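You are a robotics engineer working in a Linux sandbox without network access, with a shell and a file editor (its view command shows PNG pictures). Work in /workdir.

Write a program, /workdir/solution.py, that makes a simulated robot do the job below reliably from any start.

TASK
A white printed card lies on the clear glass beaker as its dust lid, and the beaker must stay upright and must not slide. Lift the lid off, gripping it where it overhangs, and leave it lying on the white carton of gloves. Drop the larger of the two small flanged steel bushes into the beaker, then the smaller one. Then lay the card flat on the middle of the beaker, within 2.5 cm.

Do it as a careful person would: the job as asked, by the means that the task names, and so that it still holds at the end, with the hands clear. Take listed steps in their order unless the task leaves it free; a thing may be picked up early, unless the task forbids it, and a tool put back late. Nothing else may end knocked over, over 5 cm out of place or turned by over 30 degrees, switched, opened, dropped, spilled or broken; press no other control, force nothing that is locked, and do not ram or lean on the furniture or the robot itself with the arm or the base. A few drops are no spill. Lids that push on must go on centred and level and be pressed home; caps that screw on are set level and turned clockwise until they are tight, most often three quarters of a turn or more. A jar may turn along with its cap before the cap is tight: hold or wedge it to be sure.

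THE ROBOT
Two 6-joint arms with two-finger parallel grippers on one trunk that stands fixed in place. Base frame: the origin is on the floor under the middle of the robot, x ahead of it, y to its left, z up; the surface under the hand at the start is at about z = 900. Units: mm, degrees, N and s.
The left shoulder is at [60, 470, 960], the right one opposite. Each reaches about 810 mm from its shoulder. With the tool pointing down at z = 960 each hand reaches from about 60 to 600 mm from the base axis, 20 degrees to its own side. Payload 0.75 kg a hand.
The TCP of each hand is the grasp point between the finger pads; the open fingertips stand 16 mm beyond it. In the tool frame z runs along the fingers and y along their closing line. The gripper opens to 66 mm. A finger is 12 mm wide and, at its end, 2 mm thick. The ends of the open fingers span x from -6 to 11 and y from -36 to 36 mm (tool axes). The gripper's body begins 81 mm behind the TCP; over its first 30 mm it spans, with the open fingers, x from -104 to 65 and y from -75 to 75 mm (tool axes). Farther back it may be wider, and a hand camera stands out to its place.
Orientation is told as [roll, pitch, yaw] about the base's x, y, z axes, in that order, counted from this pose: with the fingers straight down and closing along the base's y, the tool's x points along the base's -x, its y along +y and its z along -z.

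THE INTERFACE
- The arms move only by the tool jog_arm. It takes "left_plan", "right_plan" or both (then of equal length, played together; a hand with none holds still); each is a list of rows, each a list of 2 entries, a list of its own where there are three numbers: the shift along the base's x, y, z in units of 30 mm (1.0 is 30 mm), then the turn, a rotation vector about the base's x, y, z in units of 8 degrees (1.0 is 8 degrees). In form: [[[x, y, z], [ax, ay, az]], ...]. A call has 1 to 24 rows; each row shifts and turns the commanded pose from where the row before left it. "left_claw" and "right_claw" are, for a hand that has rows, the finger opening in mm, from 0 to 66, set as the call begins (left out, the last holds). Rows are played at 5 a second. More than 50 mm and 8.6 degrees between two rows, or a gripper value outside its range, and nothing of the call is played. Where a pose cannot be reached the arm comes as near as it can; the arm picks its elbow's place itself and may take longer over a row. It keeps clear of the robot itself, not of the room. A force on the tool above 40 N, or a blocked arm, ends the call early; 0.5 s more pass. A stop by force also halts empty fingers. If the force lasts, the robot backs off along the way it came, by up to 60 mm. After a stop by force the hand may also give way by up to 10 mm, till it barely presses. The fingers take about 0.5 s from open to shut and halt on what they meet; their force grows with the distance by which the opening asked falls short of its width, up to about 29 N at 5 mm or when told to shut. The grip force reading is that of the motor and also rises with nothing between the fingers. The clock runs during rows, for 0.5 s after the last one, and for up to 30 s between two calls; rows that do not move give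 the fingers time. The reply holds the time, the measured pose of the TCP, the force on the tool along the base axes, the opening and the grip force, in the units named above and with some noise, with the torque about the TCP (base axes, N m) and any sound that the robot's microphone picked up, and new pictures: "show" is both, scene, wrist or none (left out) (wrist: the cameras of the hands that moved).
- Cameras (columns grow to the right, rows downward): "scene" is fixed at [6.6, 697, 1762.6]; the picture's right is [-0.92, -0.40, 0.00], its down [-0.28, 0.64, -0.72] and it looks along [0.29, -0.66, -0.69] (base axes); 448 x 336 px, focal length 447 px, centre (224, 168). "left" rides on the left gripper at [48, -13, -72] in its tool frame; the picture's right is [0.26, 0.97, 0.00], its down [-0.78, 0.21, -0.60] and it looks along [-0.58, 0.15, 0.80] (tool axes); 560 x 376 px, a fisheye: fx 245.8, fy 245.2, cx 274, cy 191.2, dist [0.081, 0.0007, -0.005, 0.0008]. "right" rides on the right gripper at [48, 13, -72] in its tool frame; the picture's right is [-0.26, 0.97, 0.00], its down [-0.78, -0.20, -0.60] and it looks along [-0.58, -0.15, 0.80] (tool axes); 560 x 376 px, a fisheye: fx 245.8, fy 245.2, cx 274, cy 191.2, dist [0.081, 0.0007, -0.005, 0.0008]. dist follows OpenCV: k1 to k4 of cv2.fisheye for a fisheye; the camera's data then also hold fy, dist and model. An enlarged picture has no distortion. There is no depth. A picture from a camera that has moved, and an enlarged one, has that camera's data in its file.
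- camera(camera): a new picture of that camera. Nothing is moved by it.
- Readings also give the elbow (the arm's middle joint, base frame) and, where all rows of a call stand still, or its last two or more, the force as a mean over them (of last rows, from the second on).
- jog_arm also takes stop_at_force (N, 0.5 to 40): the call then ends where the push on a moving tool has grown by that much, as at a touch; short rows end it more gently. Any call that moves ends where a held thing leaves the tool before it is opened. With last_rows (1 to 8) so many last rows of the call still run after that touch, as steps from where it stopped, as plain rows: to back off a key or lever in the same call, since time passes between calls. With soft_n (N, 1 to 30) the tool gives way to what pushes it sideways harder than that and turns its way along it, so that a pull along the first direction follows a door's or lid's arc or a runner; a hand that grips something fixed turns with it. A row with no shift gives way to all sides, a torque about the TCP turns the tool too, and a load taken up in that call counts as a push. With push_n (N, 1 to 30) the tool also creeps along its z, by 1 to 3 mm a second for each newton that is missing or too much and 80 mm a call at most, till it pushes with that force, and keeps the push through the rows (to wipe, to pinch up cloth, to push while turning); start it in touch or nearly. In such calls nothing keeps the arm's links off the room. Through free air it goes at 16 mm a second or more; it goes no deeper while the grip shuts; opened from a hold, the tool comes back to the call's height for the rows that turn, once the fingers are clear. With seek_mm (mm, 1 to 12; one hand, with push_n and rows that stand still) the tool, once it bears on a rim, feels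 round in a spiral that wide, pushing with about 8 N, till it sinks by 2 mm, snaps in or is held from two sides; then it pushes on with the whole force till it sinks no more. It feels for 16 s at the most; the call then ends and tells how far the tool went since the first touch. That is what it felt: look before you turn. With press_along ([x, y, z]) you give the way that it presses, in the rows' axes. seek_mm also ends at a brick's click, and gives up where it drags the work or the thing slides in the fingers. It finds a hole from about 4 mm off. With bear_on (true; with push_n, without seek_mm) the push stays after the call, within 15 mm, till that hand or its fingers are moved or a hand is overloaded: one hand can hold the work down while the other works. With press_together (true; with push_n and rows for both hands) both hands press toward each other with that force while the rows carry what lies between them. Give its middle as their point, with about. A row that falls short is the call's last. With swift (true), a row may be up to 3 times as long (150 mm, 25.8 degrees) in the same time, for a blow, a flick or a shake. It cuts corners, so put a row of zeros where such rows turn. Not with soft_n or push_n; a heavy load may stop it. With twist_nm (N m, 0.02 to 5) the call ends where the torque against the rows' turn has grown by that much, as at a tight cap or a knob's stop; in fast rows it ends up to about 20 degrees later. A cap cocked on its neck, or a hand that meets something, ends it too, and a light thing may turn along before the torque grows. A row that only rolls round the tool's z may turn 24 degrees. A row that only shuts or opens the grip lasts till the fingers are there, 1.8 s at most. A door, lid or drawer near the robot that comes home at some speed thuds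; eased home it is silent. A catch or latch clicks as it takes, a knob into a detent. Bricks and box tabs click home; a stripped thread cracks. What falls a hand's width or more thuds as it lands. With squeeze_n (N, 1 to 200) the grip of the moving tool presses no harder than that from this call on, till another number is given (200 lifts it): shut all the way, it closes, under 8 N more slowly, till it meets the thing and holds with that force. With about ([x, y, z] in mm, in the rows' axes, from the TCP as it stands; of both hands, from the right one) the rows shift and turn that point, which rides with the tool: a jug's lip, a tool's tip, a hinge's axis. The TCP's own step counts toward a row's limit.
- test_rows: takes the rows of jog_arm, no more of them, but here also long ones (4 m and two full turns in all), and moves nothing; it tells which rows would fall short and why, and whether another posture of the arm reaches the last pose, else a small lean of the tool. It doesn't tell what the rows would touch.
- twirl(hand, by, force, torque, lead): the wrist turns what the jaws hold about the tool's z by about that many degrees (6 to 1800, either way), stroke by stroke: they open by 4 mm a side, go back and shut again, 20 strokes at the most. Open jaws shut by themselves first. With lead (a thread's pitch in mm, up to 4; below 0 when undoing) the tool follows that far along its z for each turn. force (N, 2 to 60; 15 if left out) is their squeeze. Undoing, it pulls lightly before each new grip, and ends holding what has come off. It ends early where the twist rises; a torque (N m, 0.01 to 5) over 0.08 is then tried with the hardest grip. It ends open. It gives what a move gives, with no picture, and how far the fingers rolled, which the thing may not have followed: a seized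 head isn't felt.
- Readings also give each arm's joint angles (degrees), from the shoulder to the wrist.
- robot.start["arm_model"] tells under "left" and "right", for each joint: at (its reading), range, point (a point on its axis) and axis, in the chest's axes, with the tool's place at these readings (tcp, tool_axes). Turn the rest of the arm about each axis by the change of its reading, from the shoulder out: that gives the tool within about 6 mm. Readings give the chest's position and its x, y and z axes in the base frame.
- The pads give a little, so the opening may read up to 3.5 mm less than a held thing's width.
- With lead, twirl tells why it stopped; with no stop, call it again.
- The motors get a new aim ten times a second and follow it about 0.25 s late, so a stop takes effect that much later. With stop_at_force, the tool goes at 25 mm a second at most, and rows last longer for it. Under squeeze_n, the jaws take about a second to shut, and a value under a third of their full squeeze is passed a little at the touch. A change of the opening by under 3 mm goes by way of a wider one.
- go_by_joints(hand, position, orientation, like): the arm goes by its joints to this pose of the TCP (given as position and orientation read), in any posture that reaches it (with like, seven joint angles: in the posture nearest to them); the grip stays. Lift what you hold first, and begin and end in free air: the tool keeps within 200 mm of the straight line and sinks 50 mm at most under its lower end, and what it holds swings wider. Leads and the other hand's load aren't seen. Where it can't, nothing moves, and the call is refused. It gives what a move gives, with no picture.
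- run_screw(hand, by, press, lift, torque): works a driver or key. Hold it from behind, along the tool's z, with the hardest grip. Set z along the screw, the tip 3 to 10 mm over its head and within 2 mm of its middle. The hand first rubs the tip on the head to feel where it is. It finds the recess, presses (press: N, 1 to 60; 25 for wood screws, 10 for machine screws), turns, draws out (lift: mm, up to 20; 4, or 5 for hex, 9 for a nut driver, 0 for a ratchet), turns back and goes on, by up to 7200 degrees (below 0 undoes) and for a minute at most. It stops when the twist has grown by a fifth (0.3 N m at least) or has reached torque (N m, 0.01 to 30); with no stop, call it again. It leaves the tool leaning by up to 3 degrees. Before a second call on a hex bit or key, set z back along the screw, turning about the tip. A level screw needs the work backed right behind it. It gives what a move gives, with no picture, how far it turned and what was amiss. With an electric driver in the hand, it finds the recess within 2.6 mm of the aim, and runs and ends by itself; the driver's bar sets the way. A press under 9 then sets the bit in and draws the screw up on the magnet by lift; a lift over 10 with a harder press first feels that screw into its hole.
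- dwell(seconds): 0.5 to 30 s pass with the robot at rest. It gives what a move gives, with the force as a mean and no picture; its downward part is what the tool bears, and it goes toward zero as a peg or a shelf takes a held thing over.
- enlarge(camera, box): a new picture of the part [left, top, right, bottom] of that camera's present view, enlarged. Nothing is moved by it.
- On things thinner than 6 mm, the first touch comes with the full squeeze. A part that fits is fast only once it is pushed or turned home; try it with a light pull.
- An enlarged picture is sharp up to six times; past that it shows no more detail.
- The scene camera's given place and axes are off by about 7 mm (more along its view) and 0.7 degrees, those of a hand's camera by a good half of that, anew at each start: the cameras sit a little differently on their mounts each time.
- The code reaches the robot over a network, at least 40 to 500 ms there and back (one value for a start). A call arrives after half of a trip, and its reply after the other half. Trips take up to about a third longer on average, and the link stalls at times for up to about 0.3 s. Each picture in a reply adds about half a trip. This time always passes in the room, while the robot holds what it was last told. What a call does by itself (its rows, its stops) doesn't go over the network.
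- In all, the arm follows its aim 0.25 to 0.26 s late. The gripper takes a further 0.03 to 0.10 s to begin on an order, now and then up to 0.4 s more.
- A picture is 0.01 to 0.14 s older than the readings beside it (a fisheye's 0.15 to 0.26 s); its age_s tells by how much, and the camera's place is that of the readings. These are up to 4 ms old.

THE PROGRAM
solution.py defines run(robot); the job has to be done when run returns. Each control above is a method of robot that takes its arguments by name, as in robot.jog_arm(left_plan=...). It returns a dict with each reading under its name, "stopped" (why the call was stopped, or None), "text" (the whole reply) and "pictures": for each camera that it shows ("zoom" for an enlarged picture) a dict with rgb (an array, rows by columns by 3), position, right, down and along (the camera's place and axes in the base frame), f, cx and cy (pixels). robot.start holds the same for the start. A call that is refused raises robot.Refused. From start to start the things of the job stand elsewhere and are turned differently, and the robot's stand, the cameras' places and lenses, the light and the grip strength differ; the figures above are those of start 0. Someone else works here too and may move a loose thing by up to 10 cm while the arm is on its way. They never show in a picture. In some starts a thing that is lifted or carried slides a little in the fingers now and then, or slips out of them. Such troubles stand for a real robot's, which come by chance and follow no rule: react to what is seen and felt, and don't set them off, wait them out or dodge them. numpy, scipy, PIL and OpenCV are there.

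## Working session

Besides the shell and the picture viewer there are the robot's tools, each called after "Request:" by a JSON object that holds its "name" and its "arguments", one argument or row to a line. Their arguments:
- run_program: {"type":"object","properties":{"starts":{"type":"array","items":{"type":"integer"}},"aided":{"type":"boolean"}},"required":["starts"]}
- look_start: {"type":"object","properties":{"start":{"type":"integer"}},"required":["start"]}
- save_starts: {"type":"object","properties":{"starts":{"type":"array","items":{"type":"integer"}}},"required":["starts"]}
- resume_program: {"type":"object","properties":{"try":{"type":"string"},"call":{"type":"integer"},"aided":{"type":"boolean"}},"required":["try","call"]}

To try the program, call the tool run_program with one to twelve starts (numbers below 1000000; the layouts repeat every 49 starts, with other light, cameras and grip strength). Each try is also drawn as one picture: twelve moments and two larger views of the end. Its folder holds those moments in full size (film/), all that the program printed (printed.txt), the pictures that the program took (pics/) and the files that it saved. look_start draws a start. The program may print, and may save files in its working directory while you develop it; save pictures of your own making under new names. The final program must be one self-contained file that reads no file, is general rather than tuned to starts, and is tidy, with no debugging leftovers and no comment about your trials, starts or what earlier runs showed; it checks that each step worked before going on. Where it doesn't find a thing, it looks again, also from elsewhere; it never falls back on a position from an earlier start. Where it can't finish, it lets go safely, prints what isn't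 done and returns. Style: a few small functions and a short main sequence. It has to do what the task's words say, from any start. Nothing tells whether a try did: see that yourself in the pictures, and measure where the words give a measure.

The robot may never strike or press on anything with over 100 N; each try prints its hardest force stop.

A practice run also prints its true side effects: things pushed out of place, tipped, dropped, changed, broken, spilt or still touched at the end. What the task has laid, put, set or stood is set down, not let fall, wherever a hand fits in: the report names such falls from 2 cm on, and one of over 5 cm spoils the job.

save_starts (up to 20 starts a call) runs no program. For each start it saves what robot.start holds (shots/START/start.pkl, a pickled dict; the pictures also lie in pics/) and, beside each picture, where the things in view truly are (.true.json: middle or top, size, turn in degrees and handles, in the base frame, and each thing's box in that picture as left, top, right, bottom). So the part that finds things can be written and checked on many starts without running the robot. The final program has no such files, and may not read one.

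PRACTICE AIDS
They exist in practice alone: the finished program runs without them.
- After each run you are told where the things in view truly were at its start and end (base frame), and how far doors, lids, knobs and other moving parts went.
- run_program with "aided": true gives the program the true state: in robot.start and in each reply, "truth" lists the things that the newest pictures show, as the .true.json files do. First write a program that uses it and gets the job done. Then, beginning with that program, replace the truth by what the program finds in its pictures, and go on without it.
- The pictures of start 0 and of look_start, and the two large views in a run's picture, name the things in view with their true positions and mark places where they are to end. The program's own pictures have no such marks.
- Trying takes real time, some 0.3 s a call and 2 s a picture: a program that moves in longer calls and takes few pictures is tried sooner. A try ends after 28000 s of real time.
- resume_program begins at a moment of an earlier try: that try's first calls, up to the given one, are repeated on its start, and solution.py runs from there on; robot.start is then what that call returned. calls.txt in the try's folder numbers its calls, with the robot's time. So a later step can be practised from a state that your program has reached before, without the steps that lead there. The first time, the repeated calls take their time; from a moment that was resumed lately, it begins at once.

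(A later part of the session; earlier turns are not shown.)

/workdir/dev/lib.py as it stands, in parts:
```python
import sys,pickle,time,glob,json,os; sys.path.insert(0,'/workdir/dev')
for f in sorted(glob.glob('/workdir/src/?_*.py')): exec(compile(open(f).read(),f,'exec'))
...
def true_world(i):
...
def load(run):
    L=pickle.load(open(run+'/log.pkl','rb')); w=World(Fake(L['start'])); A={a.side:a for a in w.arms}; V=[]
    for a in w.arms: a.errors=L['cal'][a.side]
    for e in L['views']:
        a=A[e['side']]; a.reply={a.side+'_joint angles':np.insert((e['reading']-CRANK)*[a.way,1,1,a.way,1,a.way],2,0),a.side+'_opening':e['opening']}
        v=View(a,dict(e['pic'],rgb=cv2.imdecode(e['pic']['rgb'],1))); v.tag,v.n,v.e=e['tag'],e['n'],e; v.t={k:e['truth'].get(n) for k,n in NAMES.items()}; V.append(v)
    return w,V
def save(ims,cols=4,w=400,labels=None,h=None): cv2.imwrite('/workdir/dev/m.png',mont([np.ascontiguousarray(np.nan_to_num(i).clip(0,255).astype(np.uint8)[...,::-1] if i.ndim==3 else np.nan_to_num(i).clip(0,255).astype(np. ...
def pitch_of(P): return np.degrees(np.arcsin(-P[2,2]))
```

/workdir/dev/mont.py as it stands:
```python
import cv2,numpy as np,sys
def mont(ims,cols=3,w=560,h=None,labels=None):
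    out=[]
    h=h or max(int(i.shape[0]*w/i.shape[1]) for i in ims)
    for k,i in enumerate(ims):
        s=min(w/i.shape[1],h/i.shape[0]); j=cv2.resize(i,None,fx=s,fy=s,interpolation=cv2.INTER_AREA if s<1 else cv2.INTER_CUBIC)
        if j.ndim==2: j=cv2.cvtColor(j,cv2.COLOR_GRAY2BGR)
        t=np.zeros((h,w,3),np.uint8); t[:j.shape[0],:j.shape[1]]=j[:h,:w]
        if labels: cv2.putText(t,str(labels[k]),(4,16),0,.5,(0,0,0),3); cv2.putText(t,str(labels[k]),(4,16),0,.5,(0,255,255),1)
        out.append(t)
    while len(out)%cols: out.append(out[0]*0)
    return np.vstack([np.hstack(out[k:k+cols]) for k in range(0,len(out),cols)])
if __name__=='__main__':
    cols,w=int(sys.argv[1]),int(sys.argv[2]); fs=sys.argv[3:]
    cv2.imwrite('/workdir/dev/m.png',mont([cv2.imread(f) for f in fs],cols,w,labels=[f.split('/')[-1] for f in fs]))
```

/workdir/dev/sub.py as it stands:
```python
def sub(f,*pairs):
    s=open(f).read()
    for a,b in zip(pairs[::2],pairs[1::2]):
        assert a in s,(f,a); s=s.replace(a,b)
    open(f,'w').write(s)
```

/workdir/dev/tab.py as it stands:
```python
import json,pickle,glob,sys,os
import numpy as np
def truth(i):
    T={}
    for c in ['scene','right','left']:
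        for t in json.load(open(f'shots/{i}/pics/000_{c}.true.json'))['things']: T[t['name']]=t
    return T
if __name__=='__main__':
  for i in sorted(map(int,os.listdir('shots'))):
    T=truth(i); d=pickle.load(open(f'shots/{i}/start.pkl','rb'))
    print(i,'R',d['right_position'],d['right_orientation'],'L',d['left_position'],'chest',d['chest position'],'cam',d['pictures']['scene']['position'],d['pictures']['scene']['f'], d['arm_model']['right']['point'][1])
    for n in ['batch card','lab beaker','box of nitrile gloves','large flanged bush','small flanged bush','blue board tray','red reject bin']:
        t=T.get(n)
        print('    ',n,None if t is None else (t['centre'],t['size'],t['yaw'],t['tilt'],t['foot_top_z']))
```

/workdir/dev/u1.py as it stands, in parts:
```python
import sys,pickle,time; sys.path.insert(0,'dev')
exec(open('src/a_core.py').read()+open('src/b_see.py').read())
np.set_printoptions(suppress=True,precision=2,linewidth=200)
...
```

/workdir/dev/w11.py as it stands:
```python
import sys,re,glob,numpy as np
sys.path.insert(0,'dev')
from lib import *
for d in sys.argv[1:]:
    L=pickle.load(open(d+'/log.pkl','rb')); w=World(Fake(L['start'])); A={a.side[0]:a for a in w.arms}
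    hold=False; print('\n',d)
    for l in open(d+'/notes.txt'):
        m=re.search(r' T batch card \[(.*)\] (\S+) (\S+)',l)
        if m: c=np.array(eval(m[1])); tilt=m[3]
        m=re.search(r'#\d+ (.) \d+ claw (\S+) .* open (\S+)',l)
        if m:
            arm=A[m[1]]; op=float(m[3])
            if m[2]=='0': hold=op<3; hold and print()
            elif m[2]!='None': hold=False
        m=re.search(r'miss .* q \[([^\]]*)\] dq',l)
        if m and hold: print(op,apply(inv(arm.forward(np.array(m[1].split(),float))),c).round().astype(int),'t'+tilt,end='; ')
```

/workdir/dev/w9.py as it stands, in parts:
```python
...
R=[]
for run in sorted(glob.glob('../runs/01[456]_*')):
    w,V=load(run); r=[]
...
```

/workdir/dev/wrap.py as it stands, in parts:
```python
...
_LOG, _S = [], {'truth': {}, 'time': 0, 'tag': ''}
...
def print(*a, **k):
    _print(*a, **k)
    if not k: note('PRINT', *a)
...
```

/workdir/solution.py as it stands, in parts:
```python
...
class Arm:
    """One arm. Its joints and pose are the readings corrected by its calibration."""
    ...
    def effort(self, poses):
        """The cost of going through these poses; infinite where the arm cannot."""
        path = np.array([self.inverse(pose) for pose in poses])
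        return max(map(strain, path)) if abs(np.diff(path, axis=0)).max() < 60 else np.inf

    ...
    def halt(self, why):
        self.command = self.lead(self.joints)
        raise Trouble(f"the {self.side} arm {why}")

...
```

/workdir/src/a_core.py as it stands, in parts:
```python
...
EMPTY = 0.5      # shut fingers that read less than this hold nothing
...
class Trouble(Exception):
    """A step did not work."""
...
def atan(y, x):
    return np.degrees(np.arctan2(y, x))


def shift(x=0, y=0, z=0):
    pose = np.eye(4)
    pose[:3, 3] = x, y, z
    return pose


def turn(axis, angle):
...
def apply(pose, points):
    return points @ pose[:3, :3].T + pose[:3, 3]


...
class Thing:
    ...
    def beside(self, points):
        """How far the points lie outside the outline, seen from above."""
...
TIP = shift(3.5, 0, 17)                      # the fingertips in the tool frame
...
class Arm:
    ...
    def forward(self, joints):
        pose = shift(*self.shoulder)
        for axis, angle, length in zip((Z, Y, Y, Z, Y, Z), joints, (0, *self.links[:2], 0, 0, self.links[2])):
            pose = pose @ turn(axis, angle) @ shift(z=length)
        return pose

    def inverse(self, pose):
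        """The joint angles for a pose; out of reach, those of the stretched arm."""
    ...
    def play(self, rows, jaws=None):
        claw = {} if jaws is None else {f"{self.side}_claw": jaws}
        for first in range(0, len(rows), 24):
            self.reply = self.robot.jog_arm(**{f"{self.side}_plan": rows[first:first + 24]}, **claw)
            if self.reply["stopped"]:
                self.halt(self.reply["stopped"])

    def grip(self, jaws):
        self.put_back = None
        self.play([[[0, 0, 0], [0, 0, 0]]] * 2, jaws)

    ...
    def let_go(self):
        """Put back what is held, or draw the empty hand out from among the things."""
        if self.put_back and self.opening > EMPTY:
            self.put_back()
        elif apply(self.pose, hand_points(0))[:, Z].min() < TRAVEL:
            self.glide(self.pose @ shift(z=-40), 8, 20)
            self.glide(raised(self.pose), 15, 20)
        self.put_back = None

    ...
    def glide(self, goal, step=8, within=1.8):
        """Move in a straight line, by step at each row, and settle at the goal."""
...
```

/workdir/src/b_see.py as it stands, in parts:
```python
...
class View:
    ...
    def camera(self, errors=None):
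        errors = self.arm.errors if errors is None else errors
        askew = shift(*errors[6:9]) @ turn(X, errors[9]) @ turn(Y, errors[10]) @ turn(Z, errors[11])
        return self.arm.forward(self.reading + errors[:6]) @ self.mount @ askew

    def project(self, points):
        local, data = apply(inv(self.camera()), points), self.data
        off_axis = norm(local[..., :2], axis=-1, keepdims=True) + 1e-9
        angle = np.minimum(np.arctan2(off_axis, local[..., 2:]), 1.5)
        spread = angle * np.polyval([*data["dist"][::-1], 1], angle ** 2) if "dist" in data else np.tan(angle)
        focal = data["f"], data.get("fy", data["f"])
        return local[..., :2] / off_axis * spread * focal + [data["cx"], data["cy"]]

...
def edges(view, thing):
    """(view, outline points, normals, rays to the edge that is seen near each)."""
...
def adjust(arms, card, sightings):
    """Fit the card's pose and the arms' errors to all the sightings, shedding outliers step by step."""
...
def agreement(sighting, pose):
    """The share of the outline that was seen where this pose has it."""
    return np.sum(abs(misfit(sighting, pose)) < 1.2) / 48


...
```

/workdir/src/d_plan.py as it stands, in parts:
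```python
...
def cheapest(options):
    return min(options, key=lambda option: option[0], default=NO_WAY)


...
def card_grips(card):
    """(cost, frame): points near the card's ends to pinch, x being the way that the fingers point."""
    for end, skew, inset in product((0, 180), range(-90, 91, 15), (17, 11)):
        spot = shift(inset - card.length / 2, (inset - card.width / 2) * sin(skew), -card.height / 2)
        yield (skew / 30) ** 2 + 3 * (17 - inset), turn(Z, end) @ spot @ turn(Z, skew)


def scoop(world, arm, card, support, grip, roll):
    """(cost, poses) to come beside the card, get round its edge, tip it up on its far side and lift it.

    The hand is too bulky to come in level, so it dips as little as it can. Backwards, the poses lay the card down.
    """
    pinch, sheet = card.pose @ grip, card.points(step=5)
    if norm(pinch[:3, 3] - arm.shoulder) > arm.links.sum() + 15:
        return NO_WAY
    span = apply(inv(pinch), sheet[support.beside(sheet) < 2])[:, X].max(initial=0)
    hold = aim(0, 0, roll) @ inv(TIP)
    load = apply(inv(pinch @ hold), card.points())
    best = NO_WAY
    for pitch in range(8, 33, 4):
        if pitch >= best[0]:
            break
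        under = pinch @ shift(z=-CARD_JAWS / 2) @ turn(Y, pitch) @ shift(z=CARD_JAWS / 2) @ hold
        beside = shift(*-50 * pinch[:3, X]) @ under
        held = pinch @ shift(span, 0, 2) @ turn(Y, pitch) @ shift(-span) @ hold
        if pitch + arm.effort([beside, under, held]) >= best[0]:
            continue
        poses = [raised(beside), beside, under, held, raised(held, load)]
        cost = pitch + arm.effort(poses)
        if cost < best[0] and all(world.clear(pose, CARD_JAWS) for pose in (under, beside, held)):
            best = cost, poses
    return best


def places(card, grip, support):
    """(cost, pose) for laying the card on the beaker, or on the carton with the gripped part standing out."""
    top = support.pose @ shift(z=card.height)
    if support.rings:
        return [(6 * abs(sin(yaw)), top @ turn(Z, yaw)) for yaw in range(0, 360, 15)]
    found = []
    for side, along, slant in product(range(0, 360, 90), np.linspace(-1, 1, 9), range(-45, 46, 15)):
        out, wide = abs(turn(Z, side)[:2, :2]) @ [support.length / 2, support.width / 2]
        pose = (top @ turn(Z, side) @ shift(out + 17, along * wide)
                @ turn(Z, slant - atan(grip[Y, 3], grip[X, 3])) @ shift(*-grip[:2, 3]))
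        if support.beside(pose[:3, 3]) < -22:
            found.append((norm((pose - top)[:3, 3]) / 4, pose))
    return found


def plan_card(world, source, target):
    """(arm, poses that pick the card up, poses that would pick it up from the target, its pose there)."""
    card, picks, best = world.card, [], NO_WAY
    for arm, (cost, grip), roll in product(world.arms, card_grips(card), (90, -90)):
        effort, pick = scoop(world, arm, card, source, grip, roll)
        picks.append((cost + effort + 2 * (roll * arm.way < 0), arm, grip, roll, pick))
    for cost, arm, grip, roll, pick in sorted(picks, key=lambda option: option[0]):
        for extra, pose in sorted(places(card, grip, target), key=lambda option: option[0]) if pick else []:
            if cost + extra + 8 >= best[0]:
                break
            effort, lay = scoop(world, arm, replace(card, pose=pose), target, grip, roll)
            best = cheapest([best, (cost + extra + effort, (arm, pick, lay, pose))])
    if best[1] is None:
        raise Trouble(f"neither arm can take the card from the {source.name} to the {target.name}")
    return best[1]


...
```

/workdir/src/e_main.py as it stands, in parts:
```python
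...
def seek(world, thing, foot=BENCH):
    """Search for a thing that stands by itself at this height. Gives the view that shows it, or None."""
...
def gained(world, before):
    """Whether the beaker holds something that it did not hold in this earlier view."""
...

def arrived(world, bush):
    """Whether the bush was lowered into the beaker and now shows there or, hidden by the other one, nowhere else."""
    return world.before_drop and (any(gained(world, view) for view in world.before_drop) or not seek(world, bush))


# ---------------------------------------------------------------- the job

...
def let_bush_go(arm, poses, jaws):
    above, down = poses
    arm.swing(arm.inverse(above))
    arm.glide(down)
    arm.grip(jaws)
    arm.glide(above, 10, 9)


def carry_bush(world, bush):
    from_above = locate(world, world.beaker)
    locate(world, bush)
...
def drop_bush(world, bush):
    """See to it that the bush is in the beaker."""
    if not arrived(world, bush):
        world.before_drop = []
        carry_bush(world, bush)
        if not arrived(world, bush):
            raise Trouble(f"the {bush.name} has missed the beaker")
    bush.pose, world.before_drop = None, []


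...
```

```bash
cd /workdir && cat dev/u2.sh dev/u2.py && cat > /tmp/e.py <<'E'
import sys; sys.path.insert(0,'/workdir/dev')
from sub import sub
sub('src/a_core.py','''            if self.reply["stopped"]:
''','''            if self.reply["stopped"]:
                if self.opening < EMPTY:
                    self.put_back = None
''','if self.put_back and self.opening > EMPTY:','if self.put_back:')
sub('src/d_plan.py','''            best = cheapest([best, (cost + extra + effort, (arm, pick, lay, pose))])
''','''            if lay:
                best = cheapest([best, (cost + extra + effort + tipping(arm, pick[-1], lay[-1]), (arm, pick, lay, pose))])
''','''def plan_card(''','''def tipping(arm, start, end):
    """A cost for how far the card leaves the level halfway through the swing between two poses."""
    return 25 * (1 - arm.forward((arm.inverse(start) + arm.inverse(end)) / 2)[Z, Y] * np.sign(start[Z, Y]))


def plan_card(''')
sub('src/e_main.py','''def arrived(world, bush):
    """Whether the bush was lowered into the beaker and now shows there or, hidden by the other one, nowhere else."""
    return world.before_drop and (any(gained(world, view) for view in world.before_drop) or not seek(world, bush))


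''','','''    """See to it that the bush is in the beaker."""
    if not arrived(world, bush):
''','''    """See to it that the bush is in the beaker: it shows there or, as one bush can hide the other, nowhere else."""
    if not any(gained(world, view) for view in world.before_drop):
''','''        if not arrived(world, bush):
''','''        if not any(gained(world, view) for view in world.before_drop) and seek(world, bush):
''','''    arm.glide(down)
    arm.grip(jaws)
    arm.glide(above, 10, 9)
''','''    arm.glide(down)
    lost = arm.opening < EMPTY
    arm.grip(jaws)
    arm.glide(above, 10, 9)
    if lost:
        raise Trouble("a bush has slipped from the fingers")
''')
E
python /tmp/e.py; cat > dev/u6.py <<'E'
from lib import *
os.chdir('/workdir')
for i in range(int(sys.argv[1]),37,2):
    w=true_world(i); t0=time.time(); out=[]; y0=w.card.pose.copy()
    for s,t in ((w.beaker,w.carton),(w.carton,w.beaker)):
        arm,pick,lay,pose=plan_card(w,s,t)
        a,b=arm.inverse(pick[-1]),arm.inverse(lay[-1])
        tilt=max(np.degrees(np.arccos(arm.forward(a+k*(b-a))[2,1]*np.sign(pick[-1][2,1]))) for k in np.linspace(0,1,20))
        inset=-w.card.beside((pick[2]@TIP@shift(y=-15*np.sign(pick[2][2,1])))[:3,3])
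        out.append('%s p%.0f/%.0f i%.0f t%.0f c%.0f'%(arm.side[0],pitch_of(pick[2]),pitch_of(lay[2]),inset,tilt,norm((pose-t.pose)[:2,3]))); w.card.pose=pose
    d=inv(y0)@pose
    print(i,*out,'y%.0f %.0fs'%(atan(d[1,0],d[0,0]),time.time()-t0),flush=True)
E
cd dev; (python u6.py 0 > /tmp/a0 & python u6.py 1 > /tmp/a1; wait); sort -n /tmp/a0 /tmp/a1 | sed 's/ c0//' | paste - - 
```

```text
cd /workdir; export OMP_NUM_THREADS=1 OPENBLAS_NUM_THREADS=1; (python dev/u2.py $(seq 0 18) > /tmp/a.txt & python dev/u2.py $(seq 19 36) > /tmp/b.txt; wait); cat /tmp/a.txt /tmp/b.txt | sed -E 's/ +/ /g; s/[0-9.]+s //g; s/ eff [0-9.]+ [0-9.]+//g; s/skew //g; s/ ?\| ?/|/g; s/ p / /g; s/z ?//g'
from lib import *
def desc(w,pl):
    arm,pick,lay,pose=pl; g=inv(w.card.pose)@pick[2]
    return f"{arm.side[0]} skew {(atan(g[1,2],g[0,2])+90.1)%180-90.1:4.0f} x{abs((g@TIP)[0,3]):3.0f} p {pitch_of(pick[2]):2.0f} {pitch_of(lay[2]):2.0f} eff {arm.effort(pick):4.1f} {arm.effort(lay):4.1f}"
for i in map(int,sys.argv[1:]) if sys.argv[1:] else range(37):
    w=true_world(i); t0=time.time(); o=f'{i:2d} '
    try:
        pl=plan_card(w,w.beaker,w.carton); o+=desc(w,pl)+f" off {norm((pl[3]-w.carton.pose)[:2,3]):3.0f} | "; w.card.pose=pl[3]
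        pl=plan_card(w,w.carton,w.beaker); o+=desc(w,pl)+' | '
    except Trouble as e: o+=str(e)
    o+='%.1fs '%(time.time()-t0)
    for b in w.bushes:
        if b.pose is None: continue
        try: arm,pick,drop=plan_bush(w,b); o+=f"| {arm.side[0]} {pitch_of(pick[1]):2.0f} {pitch_of(drop[1]):2.0f} z{drop[1][2,3]:5.0f} "
        except Trouble as e: o+=str(e)
    print(o,'%.1fs'%(time.time()-t0),flush=True)
0 r p8/12 i17 t12 c33 r p12/8 i17 t12 y0 1s	1 r p8/12 i17 t12 c32 r p12/8 i17 t12 y0 2s
2 l p8/12 i17 t12 c77 l p12/8 i17 t12 y0 3s	3 r p8/12 i17 t12 c33 r p12/8 i17 t12 y0 1s
4 r p8/12 i17 t15 c80 r p12/8 i17 t15 y0 2s	5 r p8/12 i17 t12 c35 r p12/8 i17 t13 y15 1s
6 l p8/12 i17 t12 c33 l p12/8 i17 t12 y-0 2s	7 r p8/12 i17 t12 c29 r p12/8 i17 t12 y0 2s
8 r p8/12 i17 t13 c29 r p12/8 i17 t13 y-0 1s	9 r p8/12 i17 t12 c42 r p12/8 i17 t12 y-15 3s
10 l p8/12 i17 t13 c33 l p12/8 i17 t13 y0 1s	11 r p8/12 i17 t14 c26 r p12/8 i17 t14 y-0 2s
12 r p8/12 i17 t12 c29 r p12/8 i17 t12 y-0 1s	13 r p8/12 i17 t15 c74 r p12/8 i17 t15 y-15 2s
14 r p20/12 i17 t20 c28 r p12/8 i17 t12 y15 2s	15 r p8/12 i17 t12 c34 r p12/8 i17 t12 y0 2s
16 r p8/12 i17 t12 c29 r p12/8 i17 t12 y-0 1s	17 l p8/12 i17 t12 c33 l p12/8 i17 t12 y0 1s
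18 r p8/12 i17 t12 c33 r p12/8 i17 t12 y0 1s	19 l p8/12 i17 t14 c49 l p12/8 i17 t14 y0 2s
20 r p8/12 i17 t13 c33 r p12/8 i17 t13 y0 1s	21 r p8/12 i17 t14 c31 r p12/8 i17 t12 y-15 2s
22 r p8/12 i17 t13 c35 r p12/8 i17 t13 y0 1s	23 r p12/12 i17 t12 c35 r p12/12 i17 t12 y0 1s
24 l p8/12 i17 t12 c82 l p12/8 i17 t12 y-0 2s	25 r p8/12 i17 t13 c27 r p12/8 i17 t13 y0 1s
26 l p8/12 i17 t12 c84 l p12/8 i17 t12 y0 2s	27 r p8/12 i17 t12 c27 r p12/8 i17 t12 y-0 2s
28 r p8/12 i17 t12 c32 r p12/8 i17 t12 y-0 1s	29 r p8/12 i17 t13 c30 r p12/8 i17 t13 y-0 2s
30 l p8/12 i17 t12 c35 l p12/8 i17 t12 y0 1s	31 r p8/12 i17 t13 c29 r p12/8 i17 t13 y-0 1s
32 l p8/12 i17 t12 c78 l p12/8 i17 t12 y0 3s	33 r p8/12 i17 t14 c31 r p12/8 i17 t14 y0 1s
34 l p8/12 i17 t12 c32 l p12/8 i17 t12 y30 2s	35 l p8/12 i17 t12 c77 l p12/8 i17 t12 y-0 2s
36 r p8/12 i17 t12 c33 r p12/8 i17 t12 y-0 1s	
```

```bash
cd /workdir && cat > /tmp/e.py <<'E'
import sys; sys.path.insert(0,'/workdir/dev')
from sub import sub
sub('src/d_plan.py','found.append((norm((pose - top)[:3, 3]) / 4, pose))','found.append(((norm((pose - top)[:3, 3]) / 19) ** 3, pose))','3 * (17 - inset)','6 * (17 - inset)')
E
python /tmp/e.py; cd dev; export OMP_NUM_THREADS=1; (python u6.py 0 > /tmp/a0 & python u6.py 1 > /tmp/a1; wait); sort -n /tmp/a0 /tmp/a1 | sed 's/ c0//' | grep -vE "p8/12 i17 t1. c[23]. . p12/8 i17 t1. y-?0 "
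```

```text
2 r p8/12 i17 t71 c35 r p12/8 i17 t71 y0 2s
4 r p8/12 i17 t14 c36 r p12/8 i17 t14 y-15 1s
5 r p8/12 i17 t12 c35 r p12/8 i17 t13 y15 1s
9 r p8/12 i17 t12 c32 r p12/8 i17 t12 y-15 2s
13 r p8/12 i17 t94 c25 r p12/8 i17 t15 y-60 2s
14 r p20/12 i17 t20 c28 r p12/8 i17 t12 y15 1s
18 r p8/12 i17 t12 c28 r p12/8 i17 t12 y15 1s
21 r p8/12 i17 t14 c31 r p12/8 i17 t12 y-15 2s
24 r p8/12 i17 t15 c30 r p12/8 i17 t14 y-60 1s
26 l p8/32 i17 t45 c35 l p12/8 i17 t12 y45 2s
32 r p8/16 i17 t16 c35 r p12/8 i17 t13 y15 2s
34 l p8/12 i17 t12 c32 l p12/8 i17 t12 y30 2s
35 l p8/12 i17 t12 c73 l p12/8 i17 t12 y-0 2s
```

```bash
cd /workdir && cat > /tmp/e.py <<'E'
import sys; sys.path.insert(0,'/workdir/dev')
from sub import sub
sub('src/d_plan.py','''        if pitch >= best[0]:
''','''        cost = pitch ** 2 / 12
        if cost >= best[0]:
''','if pitch + arm.effort([beside','if cost + arm.effort([beside','cost = pitch + arm.effort(poses)','cost += arm.effort(poses)','cost + extra + 8 >=','cost + extra + 5 >=')
E
python /tmp/e.py; cd dev; export OMP_NUM_THREADS=1; (python u6.py 0 > /tmp/a0 & python u6.py 1 > /tmp/a1; wait); sort -n /tmp/a0 /tmp/a1 | sed 's/ c0//' | grep -vE "p8/12 i17 t1. c[23]. . p12/8 i17 t1. y-?(0|15) [123]s"
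cat > slip.py <<'E'


# dev only: let the thing go once during a carry, to try the recovery
_sw0 = Arm.swing
def _swing(s, goal, jaws=None, load=()):
    kind = 'card' if load else 'large' if s.opening > 17 else 'small'
    if s.put_back and kind in _S.setdefault('todo', ['large', 'small']):
        _S['todo'].remove(kind); _sw0(s, s.joints + (goal - s.joints) * 0.15); s.grip(s.opening + 8); s.grip(0); s.halt('lost its load (test)')
    _sw0(s, goal, jaws, load)
Arm.swing = _swing
E
cd ..; cat src/?_*.py dev/wrap.py dev/slip.py > solution.py; python -c "import solution"
```

```text
2 r p8/12 i17 t71 c35 r p12/8 i17 t71 y0 2s
13 r p8/12 i17 t94 c25 r p12/8 i17 t15 y-60 2s
14 r p20/12 i17 t20 c28 r p12/8 i17 t12 y15 2s
24 r p8/12 i17 t15 c30 r p12/8 i17 t14 y-60 2s
26 r p12/12 i17 t81 c29 r p12/12 i17 t14 y105 2s
32 r p8/12 i17 t12 c46 r p12/8 i17 t13 y15 2s
34 l p8/12 i17 t12 c32 l p12/8 i17 t12 y30 2s
35 l p8/12 i17 t12 c73 l p12/8 i17 t12 y-0 2s
```

```bash
cd /workdir && sed -i "s/\['large', 'small'\])/['large', 'small'][int(s.robot.start['left_position'][1] * 10) % 2:])/" dev/slip.py && cat src/?_*.py dev/wrap.py dev/slip.py > solution.py; python -c "import solution"
```

```text
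(no output)
```

Request:
{"name": "run_program", "arguments": {
  "starts": [98,101,104,107,110],
  "aided": true
}}

```text
start 98: the program ran to its end; ended at 1257 s after 440 calls; force stops 0; side effects: none; picture: runs/018_start98/film.png
truly, at the start (base frame, mm): batch card middle [490.0, -25.0, 996.0], turned 92.0 degrees; box of nitrile gloves middle [404.0, -339.0, 933.0], turned 161.0 degrees; large flanged bush middle [284.0, -19.0, 911.0], turned -169.0 degrees; lab beaker middle [488.0, -25.0, 947.0], turned 3.0 degrees; small flanged bush middle [275.0, 35.0, 910.0], turned 1.0 degrees; bench brush middle [400.0, 610.0, 917.0], turned 175.0 degrees; green pass bin middle [328.0, 300.0, 927.0], turned 90.0 degrees; green circuit board middle [584.0, -195.0, 910.0], turned 94.0 degrees; ink pad middle [603.0, 405.0, 908.0], turned -90.0 degrees; cleaning sponge middle [570.0, 610.0, 916.0]; green circuit board middle [584.0, -121.0, 910.0], turned 86.0 degrees; green circuit board middle [584.0, -269.0, 910.0], turned 93.0 degrees; blue board tray middle [613.0, -195.0, 904.0], turned 90.0 degrees; small silver module middle [583.0, -368.0, 918.0], turned 93.0 degrees; shims drawer middle [392.0, -265.0, 763.0], slid to 0.0 (shut 0.0, open 340.0); green circuit board middle [642.0, -195.0, 910.0], turned 91.0 degrees
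truly, at the end (base frame, mm): batch card middle [397.0, -363.0, 967.0], turned 80.0 degrees; box of nitrile gloves middle [404.0, -339.0, 933.0], turned 161.0 degrees; lab beaker middle [488.0, -25.0, 947.0], turned 3.0 degrees; small flanged bush middle [514.0, 279.0, 909.0], turned -40.0 degrees; green pass bin middle [328.0, 300.0, 927.0], turned 90.0 degrees; small silver module middle [583.0, -478.0, 918.0], turned 89.0 degrees; small silver module middle [583.0, -423.0, 918.0], turned 91.0 degrees; small silver module middle [583.0, -533.0, 918.0], turned 87.0 degrees; small silver module middle [583.0, -368.0, 918.0], turned 93.0 degrees; ink pad middle [603.0, 405.0, 908.0], turned -90.0 degrees; black module tray middle [613.0, -450.0, 906.0], turned 90.0 degrees; small silver module middle [643.0, -478.0, 918.0], turned 90.0 degrees; small silver module middle [643.0, -423.0, 918.0], turned 92.0 degrees; small silver module middle [643.0, -533.0, 918.0], turned 88.0 degrees; green circuit board middle [584.0, -269.0, 910.0], turned 93.0 degrees
truly, parts that move: shims drawer slides from 0 (shut) to 340 (open) mm: 0 at the start, 0 to 0 on the way, 0 at the end; bench scale tare button slides from 0 (shut) to 2 (open) mm: -0 at the start, -0 to -0 on the way, -0 at the end; gauge plunger slides from 0 (shut) to 20 (open) mm: -0 at the start, -0 to -0 on the way, -0 at the end; tools drawer slides from 0 (shut) to 340 (open) mm: 0 at the start, 0 to 0 on the way, 0 at the end; marking press lever turns from 0 (shut) to 80 (open) degrees: -0 at the start, -0 to -0 on the way, -0 at the end; press ram slides from -1 (shut) to 52 (open) mm: -0 at the start, -0 to -0 on the way, -0 at the end; height gauge slide slides from 0 (shut) to 80 (open) mm: 80 at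 the start, 80 to 80 on the way, 80 at the end; packing drawer slides from 0 (shut) to 340 (open) mm: 0 at the start, 0 to 0 on the way, 0 at the end
Trouble: the right camera has too few good views of the card
Trouble: the right arm lost its load (test)
Trouble: the right arm lost its load (test)
Trouble: the small bush is nowhere to be seen
Trouble: the small bush is nowhere to be seen
Trouble: the small bush is nowhere to be seen
Not done: drop the small bush into the beaker; lay the card on the middle of the beaker

start 101: the program ran to its end; ended at 603 s after 224 calls; force stops 0; side effects: none; picture: runs/018_start101/film.png
truly, at the start (base frame, mm): batch card middle [531.0, 50.0, 996.0], turned 180.0 degrees; box of nitrile gloves middle [425.0, -252.0, 933.0], turned -87.0 degrees; large flanged bush middle [454.0, 11.0, 911.0], turned 180.0 degrees; lab beaker middle [531.0, 48.0, 947.0], turned 90.0 degrees; small flanged bush middle [336.0, 235.0, 910.0], turned 158.0 degrees; green pass bin middle [381.0, 450.0, 927.0], turned 90.0 degrees; ink pad middle [656.0, 555.0, 908.0], turned -90.0 degrees
truly, at the end (base frame, mm): batch card middle [532.0, 50.0, 996.0], turned 180.0 degrees; box of nitrile gloves middle [425.0, -252.0, 933.0], turned -87.0 degrees; large flanged bush middle [527.0, 55.0, 915.0], turned 169.0 degrees; lab beaker middle [531.0, 48.0, 947.0], turned 90.0 degrees; small flanged bush middle [545.0, 38.0, 913.0], turned -122.0 degrees; green pass bin middle [381.0, 450.0, 927.0], turned 90.0 degrees; small silver module middle [636.0, -383.0, 918.0], turned 87.0 degrees
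truly, parts that move: tools drawer slides from 0 (shut) to 340 (open) mm: 0 at the start, 0 to 0 on the way, 0 at the end; bench scale tare button slides from 0 (shut) to 2 (open) mm: -0 at the start, -0 to -0 on the way, -0 at the end; shims drawer slides from 0 (shut) to 340 (open) mm: 0 at the start, 0 to 0 on the way, 0 at the end; marking press lever turns from 0 (shut) to 80 (open) degrees: -0 at the start, -0 to -0 on the way, -0 at the end; press ram slides from -1 (shut) to 52 (open) mm: -0 at the start, -0 to -0 on the way, -0 at the end; spares drawer slides from 0 (shut) to 340 (open) mm: 0 at the start, 0 to 0 on the way, 0 at the end; packing drawer slides from 0 (shut) to 340 (open) mm: 0 at the start, 0 to 0 on the way, 0 at the end
Trouble: the left arm lost its load (test)
Done.

start 104: the program ran to its end; ended at 711 s after 254 calls; force stops 0; side effects: none; picture: runs/018_start104/film.png
truly, at the start (base frame, mm): batch card middle [481.0, 38.0, 996.0], turned -29.0 degrees; box of nitrile gloves middle [380.0, -194.0, 933.0], turned -152.0 degrees; large flanged bush middle [387.0, 29.0, 911.0], turned -173.0 degrees; lab beaker middle [482.0, 40.0, 947.0], turned -119.0 degrees; small flanged bush middle [239.0, 352.0, 910.0], turned 43.0 degrees; small silver module middle [575.0, -283.0, 918.0], turned 87.0 degrees; green circuit board middle [576.0, 129.0, 910.0], turned 86.0 degrees; green circuit board middle [576.0, 55.0, 910.0], turned 94.0 degrees; small silver module middle [575.0, -228.0, 918.0], turned 89.0 degrees
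truly, at the end (base frame, mm): batch card middle [482.0, 38.0, 996.0], turned -28.0 degrees; box of nitrile gloves middle [380.0, -194.0, 933.0], turned -151.0 degrees; lab beaker middle [482.0, 40.0, 947.0], turned -119.0 degrees; small flanged bush middle [490.0, 26.0, 937.0], turned 67.0 degrees; red reject bin middle [555.0, 380.0, 927.0], turned 90.0 degrees; small silver module middle [575.0, -283.0, 918.0], turned 87.0 degrees; rubber stamp middle [660.0, 495.0, 936.0], turned 94.0 degrees
truly, parts that move: red emergency stop slides from 0 (shut) to 8 (open) mm: 0 at the start, 0 to 0 on the way, 0 at the end; marking press lever turns from 0 (shut) to 80 (open) degrees: -0 at the start, -0 to -0 on the way, -0 at the end; tools drawer slides from 0 (shut) to 340 (open) mm: 0 at the start, 0 to 0 on the way, 0 at the end; press ram slides from -1 (shut) to 52 (open) mm: -0 at the start, -0 to -0 on the way, -0 at the end; gauge plunger slides from 0 (shut) to 20 (open) mm: -0 at the start, -0 to -0 on the way, -0 at the end; height gauge slide slides from 0 (shut) to 80 (open) mm: 80 at the start, 80 to 80 on the way, 80 at the end; shims drawer slides from 0 (shut) to 340 (open) mm: 0 at the start, 0 to 0 on the way, 0 at the end; packing drawer slides from 0 (shut) to 340 (open) mm: 0 at the start, 0 to 0 on the way, 0 at the end
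Trouble: the left arm lost its load (test)
Done.

start 107: the program ran to its end; ended at 673 s after 234 calls; force stops 0; side effects: none; picture: runs/018_start107/film.png
truly, at the start (base frame, mm): batch card middle [446.0, -50.0, 996.0], turned -180.0 degrees; box of nitrile gloves middle [311.0, -259.0, 933.0], turned 178.0 degrees; large flanged bush middle [320.0, -107.0, 911.0], turned 138.0 degrees; lab beaker middle [446.0, -52.0, 947.0], turned 90.0 degrees; small flanged bush middle [375.0, 48.0, 910.0], turned 98.0 degrees; green pass bin middle [296.0, 350.0, 927.0], turned 90.0 degrees; bench brush middle [400.0, 660.0, 917.0], turned 175.0 degrees; ink pad middle [571.0, 455.0, 908.0], turned -90.0 degrees; green circuit board middle [552.0, -219.0, 910.0], turned 93.0 degrees; small silver module middle [551.0, -317.0, 918.0], turned 93.0 degrees; green circuit board middle [552.0, -145.0, 910.0], turned 94.0 degrees; small silver module middle [551.0, -372.0, 918.0], turned 91.0 degrees; green circuit board middle [552.0, -71.0, 910.0], turned 86.0 degrees; blue board tray middle [581.0, -145.0, 904.0], turned 90.0 degrees; cleaning sponge middle [570.0, 660.0, 916.0]; shims drawer middle [392.0, -215.0, 763.0], slid to 0.0 (shut 0.0, open 340.0)
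truly, at the end (base frame, mm): batch card middle [449.0, -63.0, 996.0], turned 171.0 degrees; box of nitrile gloves middle [311.0, -259.0, 933.0], turned 178.0 degrees; large flanged bush middle [455.0, -35.0, 915.0], turned 129.0 degrees; lab beaker middle [446.0, -52.0, 947.0], turned 90.0 degrees; small flanged bush middle [440.0, -56.0, 914.0], turned 132.0 degrees; green pass bin middle [296.0, 350.0, 927.0], turned 90.0 degrees; bench brush middle [400.0, 660.0, 917.0], turned 175.0 degrees; small silver module middle [551.0, -482.0, 918.0], turned 87.0 degrees; small silver module middle [551.0, -427.0, 918.0], turned 89.0 degrees; small silver module middle [551.0, -372.0, 918.0], turned 91.0 degrees; ink pad middle [571.0, 455.0, 908.0], turned -90.0 degrees; small silver module middle [551.0, -317.0, 918.0], turned 93.0 degrees; black module tray middle [581.0, -400.0, 906.0], turned 90.0 degrees; small silver module middle [611.0, -482.0, 918.0], turned 88.0 degrees; small silver module middle [611.0, -427.0, 918.0], turned 90.0 degrees; small silver module middle [611.0, -372.0, 918.0], turned 92.0 degrees
truly, parts that move: shims drawer slides from 0 (shut) to 340 (open) mm: 0 at the start, 0 to 0 on the way, 0 at the end; tools drawer slides from 0 (shut) to 340 (open) mm: 0 at the start, 0 to 0 on the way, 0 at the end; bench scale tare button slides from 0 (shut) to 2 (open) mm: -0 at the start, -0 to -0 on the way, -0 at the end; gauge plunger slides from 0 (shut) to 20 (open) mm: -0 at the start, -0 to -0 on the way, -0 at the end; marking press lever turns from 0 (shut) to 80 (open) degrees: -0 at the start, -0 to -0 on the way, -0 at the end; height gauge slide slides from 0 (shut) to 80 (open) mm: 80 at the start, 80 to 80 on the way, 80 at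 the end
Trouble: the right arm lost its load (test)
Done.

start 110: the program ran to its end; ended at 770 s after 284 calls; force stops 0; side effects: none; picture: runs/018_start110/film.png
truly, at the start (base frame, mm): batch card middle [550.0, -51.0, 996.0], turned -20.0 degrees; box of nitrile gloves middle [481.0, -251.0, 933.0], turned -111.0 degrees; large flanged bush middle [359.0, -87.0, 911.0], turned -158.0 degrees; lab beaker middle [551.0, -49.0, 947.0], turned -110.0 degrees; small flanged bush middle [323.0, 104.0, 910.0], turned 74.0 degrees; green pass bin middle [432.0, 350.0, 927.0], turned 90.0 degrees; bench brush middle [450.0, 660.0, 917.0], turned 175.0 degrees
truly, at the end (base frame, mm): batch card middle [553.0, -51.0, 996.0], turned -20.0 degrees; box of nitrile gloves middle [481.0, -251.0, 933.0], turned -111.0 degrees; lab beaker middle [551.0, -48.0, 947.0], turned -110.0 degrees; small flanged bush middle [548.0, -49.0, 937.0], turned 4.0 degrees; green pass bin middle [432.0, 350.0, 927.0], turned 90.0 degrees
truly, parts that move: shims drawer slides from 0 (shut) to 340 (open) mm: 0 at the start, 0 to 0 on the way, 0 at the end; tools drawer slides from 0 (shut) to 340 (open) mm: 0 at the start, 0 to 0 on the way, 0 at the end; gauge plunger slides from 0 (shut) to 20 (open) mm: -0 at the start, -0 to -0 on the way, -0 at the end; marking press lever turns from 0 (shut) to 80 (open) degrees: -0 at the start, -0 to -0 on the way, -0 at the end; press ram slides from -1 (shut) to 52 (open) mm: -0 at the start, -0 to -0 on the way, -0 at the end; bench scale tare button slides from 0 (shut) to 2 (open) mm: -0 at the start, -0 to -0 on the way, -0 at the end; height gauge slide slides from 0 (shut) to 80 (open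) mm: 80 at the start, 80 to 80 on the way, 80 at the end; spares drawer slides from 0 (shut) to 340 (open) mm: 0 at the start, 0 to 0 on the way, 0 at the end
Trouble: the small bush is no longer where it was
Trouble: the left arm lost its load (test)
Done.
```

```bash
cd /workdir && awk '/PRINT/{exit} 1' runs/018_start98/notes.txt | grep -E "< match|< adjust| T " | sed -E 's/ cpu.*//; s/card<.*ERR(\[[^]]*\]).*->/\1/' | cut -c1-110 | tail -n +6 | head -34; grep "cal {" runs/018_start98/notes.txt; python dev/w11.py runs/018_start107; awk '/> lay_card .., beaker/{f=1} f' runs/018_start107/notes.txt | awk '/< plan_card/{f=1} f' | grep -E "#[0-9]+ r|T batch| miss" | cut -c1-125 | sed -n 3,36p
```

```text
  70.1   75 < match (view#30, [ 7.2 -7.2  0. ] (0.98, <[495.1 -32.2 977. ] -88.0>)
  81.7   87 < match (view#33, [ 5.1 -7.2  0. ] (0.98, <[495.1 -32.2 977. ] -88.0>)
  81.7   87 < adjust ([3.2 4.4 0. ] None
  98.2  101 < match (view#37, [3.2 4.4 0. ] (0.98, <[ 495.2  -16.2 1007. ] -90.1>)
  98.2  101 < adjust ([0.2 8.9 0. ] None
 107.3  110 < match (view#40, [0.2 8.9 0. ] (0.98, <[485.3  -7.7 997. ] -84.5>)
 107.3  110 < adjust ([-2.7  8.2  0. ] None
 116.1  119 < match (view#43, [-2.7  8.2  0. ] (0.98, <[487.3 -16.8 997. ] -86.8>)
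 116.1  119 < adjust ([-3.7  6.5  0. ] None
 129.8  130 < match (view#47, [-3.7  6.5  0. ] (0.98, <[484.2 -20.8 997. ] -84.8>)
 129.8  130 < adjust ([-3.9  6.7  0. ] None
 137.9  139 < match (view#50, [-3.9  6.7  0. ] (0.98, <[486.2 -20.4 997. ] -87.0>)
 137.9  139 < adjust ([-3.8  6.5  0. ] None
 145.1  146 < match (view#53, [-3.8  6.5  0. ] (0.97, <[486.2 -18.5 997. ] -87.1>)
 145.1  146 < adjust ([-3.6  6.7  0. ] None
 154.4  155 < match (view#56, [-3.6  6.7  0. ] (0.98, <[486.4 -18.3 997. ] -87.0>)
 154.4  155 < adjust ([-3.5  6.6  0. ] None
 160.2  160 < match (view#58, [-3.5  6.6  0. ] (0.99, <[486.5 -18.4 997. ] -86.8>)
 160.2  160 < adjust ([-3.5  6.7  0. ] None
 173.4  171 < match (view#62, [-3.5  6.7  0. ] (0.99, <[486.5 -18.3 997. ] -86.9>)
 173.4  171 < adjust ([-3.4  6.6  0. ] None
 190.6  185 < match (view#66, [-3.4  6.6  0. ] (0.99, <[486.6 -18.4 997. ] -86.9>)
 190.6  185 < adjust ([-3.5  6.5  0. ] None
 200.6  194 < match (view#69, [-3.5  6.5  0. ] (0.99, <[486.5 -18.5 997. ] -86.8>)
 200.6  194 < adjust ([-3.6  6.5  0. ] None
 210.7  203 < match (view#72, [-3.6  6.5  0. ] (0.99, <[486.3 -16.3 997. ] -86.8>)
 210.7  203 < adjust ([-3.9  6.4  0. ] None
 226.2  217 < match (view#76, [-3.9  6.4  0. ] (0.99, <[486.1 -18.6 997. ] -86.8>)
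 226.2  217 < adjust ([-3.9  6.4  0. ] None
1256.5 1164 cal {'right': array([ -0.6,  -0. ,   0. ,   2.4,  -0.5,  -1.4,  -1.3,  -1. , -10.1,   0.1,   0.1,   0.1]), 'left': array([-0. ,  0.2, -0.1,  0.7,  0.1,  0.3, -3. ,  0.8, -2.3,  0.2, -0.2, -0.1])} cpu 78.869533319

 runs/018_start107

1.2 [ 2 -8 67] t6; 1.2 [ 6 -3 66] t10; 1.2 [ 5 -7 66] t10; 1.2 [ 6 -4 66] t10; 1.2 [14 -4 62] t10; 1.2 [ 6 -2 63] t10; 

1.1 [ 6 -1 66] t10; 1.0 [ 15 -11  70] t4; 1.0 [12 -8 68] t4; 1.0 [ 14 -11  69] t4; 1.0 [18 -7 68] t4; 1.0 [17 -6 70] t4;  602.0  569       miss [-0.9 -0.8  0.8] q [-28.  -3. 118.  67. 107. 148.] dq [-0.2 -0.5 -0.1 -0.4 -0.1  0. ]
 606.4  574     #212 r 15 claw None [285.7, -390.7, 959.9] F [2.7, -1.8, -0.9] open 29.8 0.0  
 606.4  574       miss [ 1.6 -1.1  0.3] q [-28.  16. 128.  62.  95. 122.] dq [-0.   0.2 -0.5 -0.1  0.1  0.2]
 608.1  575     #213 r 5 claw None [283.3, -389.2, 959.5] F [0.0, -0.8, -3.6] open 29.8 0.2  
 608.1  575       miss [-0.7  0.4 -0.6] q [-28.  15. 129.  62.  94. 122.] dq [-0.  -0.1  0.2  0.  -0.2 -0.1]
 611.0  577     #214 r 11 claw None [284.3, -340.5, 960.7] F [8.1, -1.6, -2.8] open 29.8 0.1  
 611.0  577       miss [-0.3 -0.8  0.7] q [-17.  13. 132.  71.  89. 124.] dq [-0.2 -0.1  0.  -0.1  0.2  0.1]
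 613.9  580     #215 r 11 claw None [285.5, -340.7, 984.4] F [-0.2, -0.5, -2.5] open 29.8 0.0  
 613.9  580         T batch card [308.0, -284.0, 974.0] -91.0 7
 613.9  580       miss [-0.1 -0.2  0.4] q [-17.   8. 131.  71.  91. 130.] dq [-0.  -0.1 -0.  -0.   0.   0.1]
 615.3  581     #216 r 2 claw 0 [285.5, -340.7, 984.5] F [1.3, -0.5, -1.0] open 1.1 33.6  
 615.3  581         T batch card [309.0, -281.0, 985.0] -91.0 10
 618.8  584     #217 r 14 claw None [289.9, -340.2, 1078.6] F [7.0, -1.1, -0.7] open 1.1 32.7  
 618.8  584         T batch card [308.0, -281.0, 1081.0] -91.0 10
 618.8  584       miss [-0.4  0.7 -0.5] q [-17.  -5. 121.  73.  98. 151.] dq [ 0.2  0.   0.1  0.  -0.1 -0.3]
 624.3  590     #218 r 24 claw None [368.9, -332.6, 1150.5] F [-12.1, -4.9, -10.8] open 1.1 32.8  
 624.3  590         T batch card [377.0, -307.0, 1091.0] -118.0 100
 629.9  596     #219 r 24 claw None [411.0, -236.2, 1220.2] F [1.0, 0.7, 5.8] open 1.1 33.1  
 629.9  596         T batch card [463.0, -263.0, 1165.0] 161.0 69
 634.2  602     #220 r 18 claw None [368.8, -28.7, 1112.7] F [-0.3, -2.2, -2.1] open 1.0 32.6  
 634.2  602         T batch card [450.0, -60.0, 1095.0] 173.0 4
 634.2  602       miss [1.3 1.3 0.8] q [ 74.  31.  78. -87.  72.  17.] dq [-0.1  0.2 -0.5  0.1 -0.1  0.2]
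 636.5  606     #222 r 6 claw None [366.8, -28.4, 1111.9] F [3.0, 7.9, 1.7] open 1.0 32.6  
 636.5  606         T batch card [448.0, -61.0, 1094.0] 172.0 4
 636.5  606       miss [-0.4  0.8  0.8] q [ 74.  31.  78. -87.  73.  17.] dq [ 0.1  0.1 -0.3  0.1  0.2  0.2]
 640.1  609     #223 r 14 claw None [365.8, -27.2, 1031.8] F [1.7, 5.3, -1.7] open 1.0 33.0  
 640.1  609         T batch card [448.0, -63.0, 1016.0] 172.0 4
 640.1  609       miss [-0.9 -0.4 -2.9] q [ 74.  37.  85. -91.  72.  30.] dq [ 0.1  0.1  0.3 -0.1  0.   0.4]
 641.8  611     #224 r 5 claw None [366.7, -27.1, 1033.2] F [-1.0, -5.5, -1.7] open 1.0 32.3  
 641.8  611         T batch card [448.0, -64.0, 1018.0] 171.0 4
 641.8  611       miss [-0.7 -0.2 -0.8] q [ 74.  37.  84. -91.  72.  30.] dq [ 0.1  0.   0.1 -0.1  0.1  0.1]
 644.0  613     #225 r 7 claw None [367.5, -25.7, 1021.6] F [2.2, 9.6, -1.1] open 1.0 32.6  
 644.0  613         T batch card [449.0, -63.0, 1006.0] 171.0 4
 644.0  613       miss [ 0.5  1.3 -0.4] q [ 74.  38.  85. -92.  72.  32.] dq [-0.   0.2 -0.3 -0.1 -0.   0.2]
```

```bash
cd /workdir/dev && cat > w13.py <<'E'
from lib import *
import re
run=sys.argv[1]; w,V=load('../runs/'+run); txt=open('../runs/'+run+'/notes.txt').read(); B={v.n:v for v in V}
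ims=[];lab=[]
for m in list(re.finditer(r'< match \(view#(\d+), card.*-> \(([0-9.]+), <\[([^\]]*)\] (\S+)>',txt))[1:int(sys.argv[2])]:
    v=B[int(m[1])]
    if not v.tag.startswith('calib'): continue
    v.arm.errors=v.e['errors']; c=replace(w.card,pose=shift(*map(float,m[3].split()))@turn(Z,float(m[4])))
    e=edges(v,c); print(v.n,len(e[1]),end='; ')
    im=v.rgb.copy()
    for p in v.project(apply(v.camera(),e[3])): cv2.circle(im,tuple(p.astype(int)),3,(255,0,0),-1)
    ims.append(im); lab.append(str(v.n))
save(ims[:8],4,300,lab[:8],300)
E
python w13.py 018_start98 40
```

```text
33 48; 37 48; 40 48; 43 48; 47 48; 50 48; 53 48; 56 48; 58 48; 62 48; 66 48; 69 48; 72 48; 76 48; 110 48; 114 48; 117 48; 120 48; 124 48; 127 48; 130 48; 133 48; 138 48; 142 48; 145 48; 149 48; 153 48; 157 48; 160 48; 
```

View /workdir/dev/m.png

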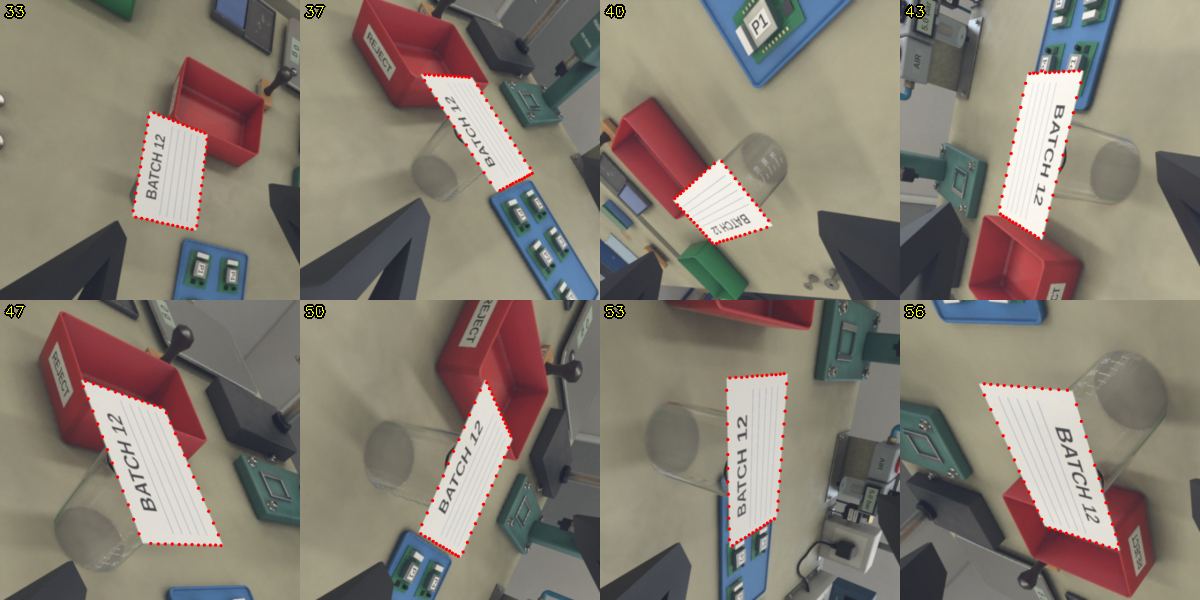

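```bash
cd /workdir/dev && cat > w14.py <<'E'
from lib import *
import re
for run in sorted(glob.glob('../runs/'+sys.argv[1])):
    w,V=load(run); txt=open(run+'/notes.txt').read(); B={v.n:v for v in V}; txt=txt[txt.index('> calibrate'):]; txt=txt[:re.search(r'[<!] calibrate',txt).start()]
    S=[]; out=''
    for a in w.arms: a.errors=np.zeros(12)
    for m in re.finditer(r'< match \(view#(\d+), card<\[([^\]]*)\] (\S+)>.*-> \(([0-9.]+), <\[([^\]]*)\] (\S+)>',txt):
        v=B[int(m[1])]
        if w.card.pose is None: w.card.pose=shift(*map(float,m[2].split()))@turn(Z,float(m[3]))
        if float(m[4])<=.8: out+='-'; continue
        S.append(edges(v,replace(w.card,pose=shift(*map(float,m[5].split()))@turn(Z,float(m[6]))))); adjust(w.arms,w.card,S)
        out+='%x'%sum(agreement(s,w.card.pose)>.6 for s in S if s[0].arm is v.arm)
    print(run[17:],out,'z',*[a.errors[8].round() for a in w.arms],end=' | ',flush=True)
E
export OMP_NUM_THREADS=1; (python w14.py '01[68]_*' > /tmp/a0 & python w14.py '017_*' > /tmp/a1; wait); cat /tmp/a0 /tmp/a1
```

```text
49 12345671234567 z 4.0 -9.0 | 50 12345671234567 z 10.0 -6.0 | 51 12345671234567 z 0.0 -3.0 | 52 12345671234567 z 2.0 -5.0 | 53 12345671234567 z 7.0 5.0 | 54 12345671234567 z 0.0 -1.0 | 56 12345671234567 z -4.0 -7.0 | 57 12344568712345567 z -4.0 8.0 | 58 12345671234567 z 3.0 1.0 | 59 12345671234567 z -10.0 8.0 | 60 12345671234567 z 11.0 8.0 | 61 12345671234567 z -8.0 -12.0 | 101 1234566712345667 z 3.0 2.0 | 104 12345671234567 z -9.0 -0.0 | 107 12345671234567 z -1.0 1.0 | 110 12345671234567 z -12.0 -4.0 | 98 12344567889acd z -10.0 0.0 | 50 12345671234567 z 10.0 -6.0 | 62 12345671234567 z -1.0 -3.0 | 63 12345671234567 z -5.0 0.0 | 64 12345671234567 z -3.0 -10.0 | 65 12345671234567 z -4.0 -6.0 | 66 12345671234567 z -2.0 -1.0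 | 67 12345671234567 z -4.0 -4.0 | 68 12345671234567 z 3.0 2.0 | 70 12345671234567 z -8.0 7.0 | 71 12345671234567 z -1.0 6.0 | 72 123456712334557 z -3.0 3.0 | 75 1234567120-02-347 z 4.0 4.0 | 
```

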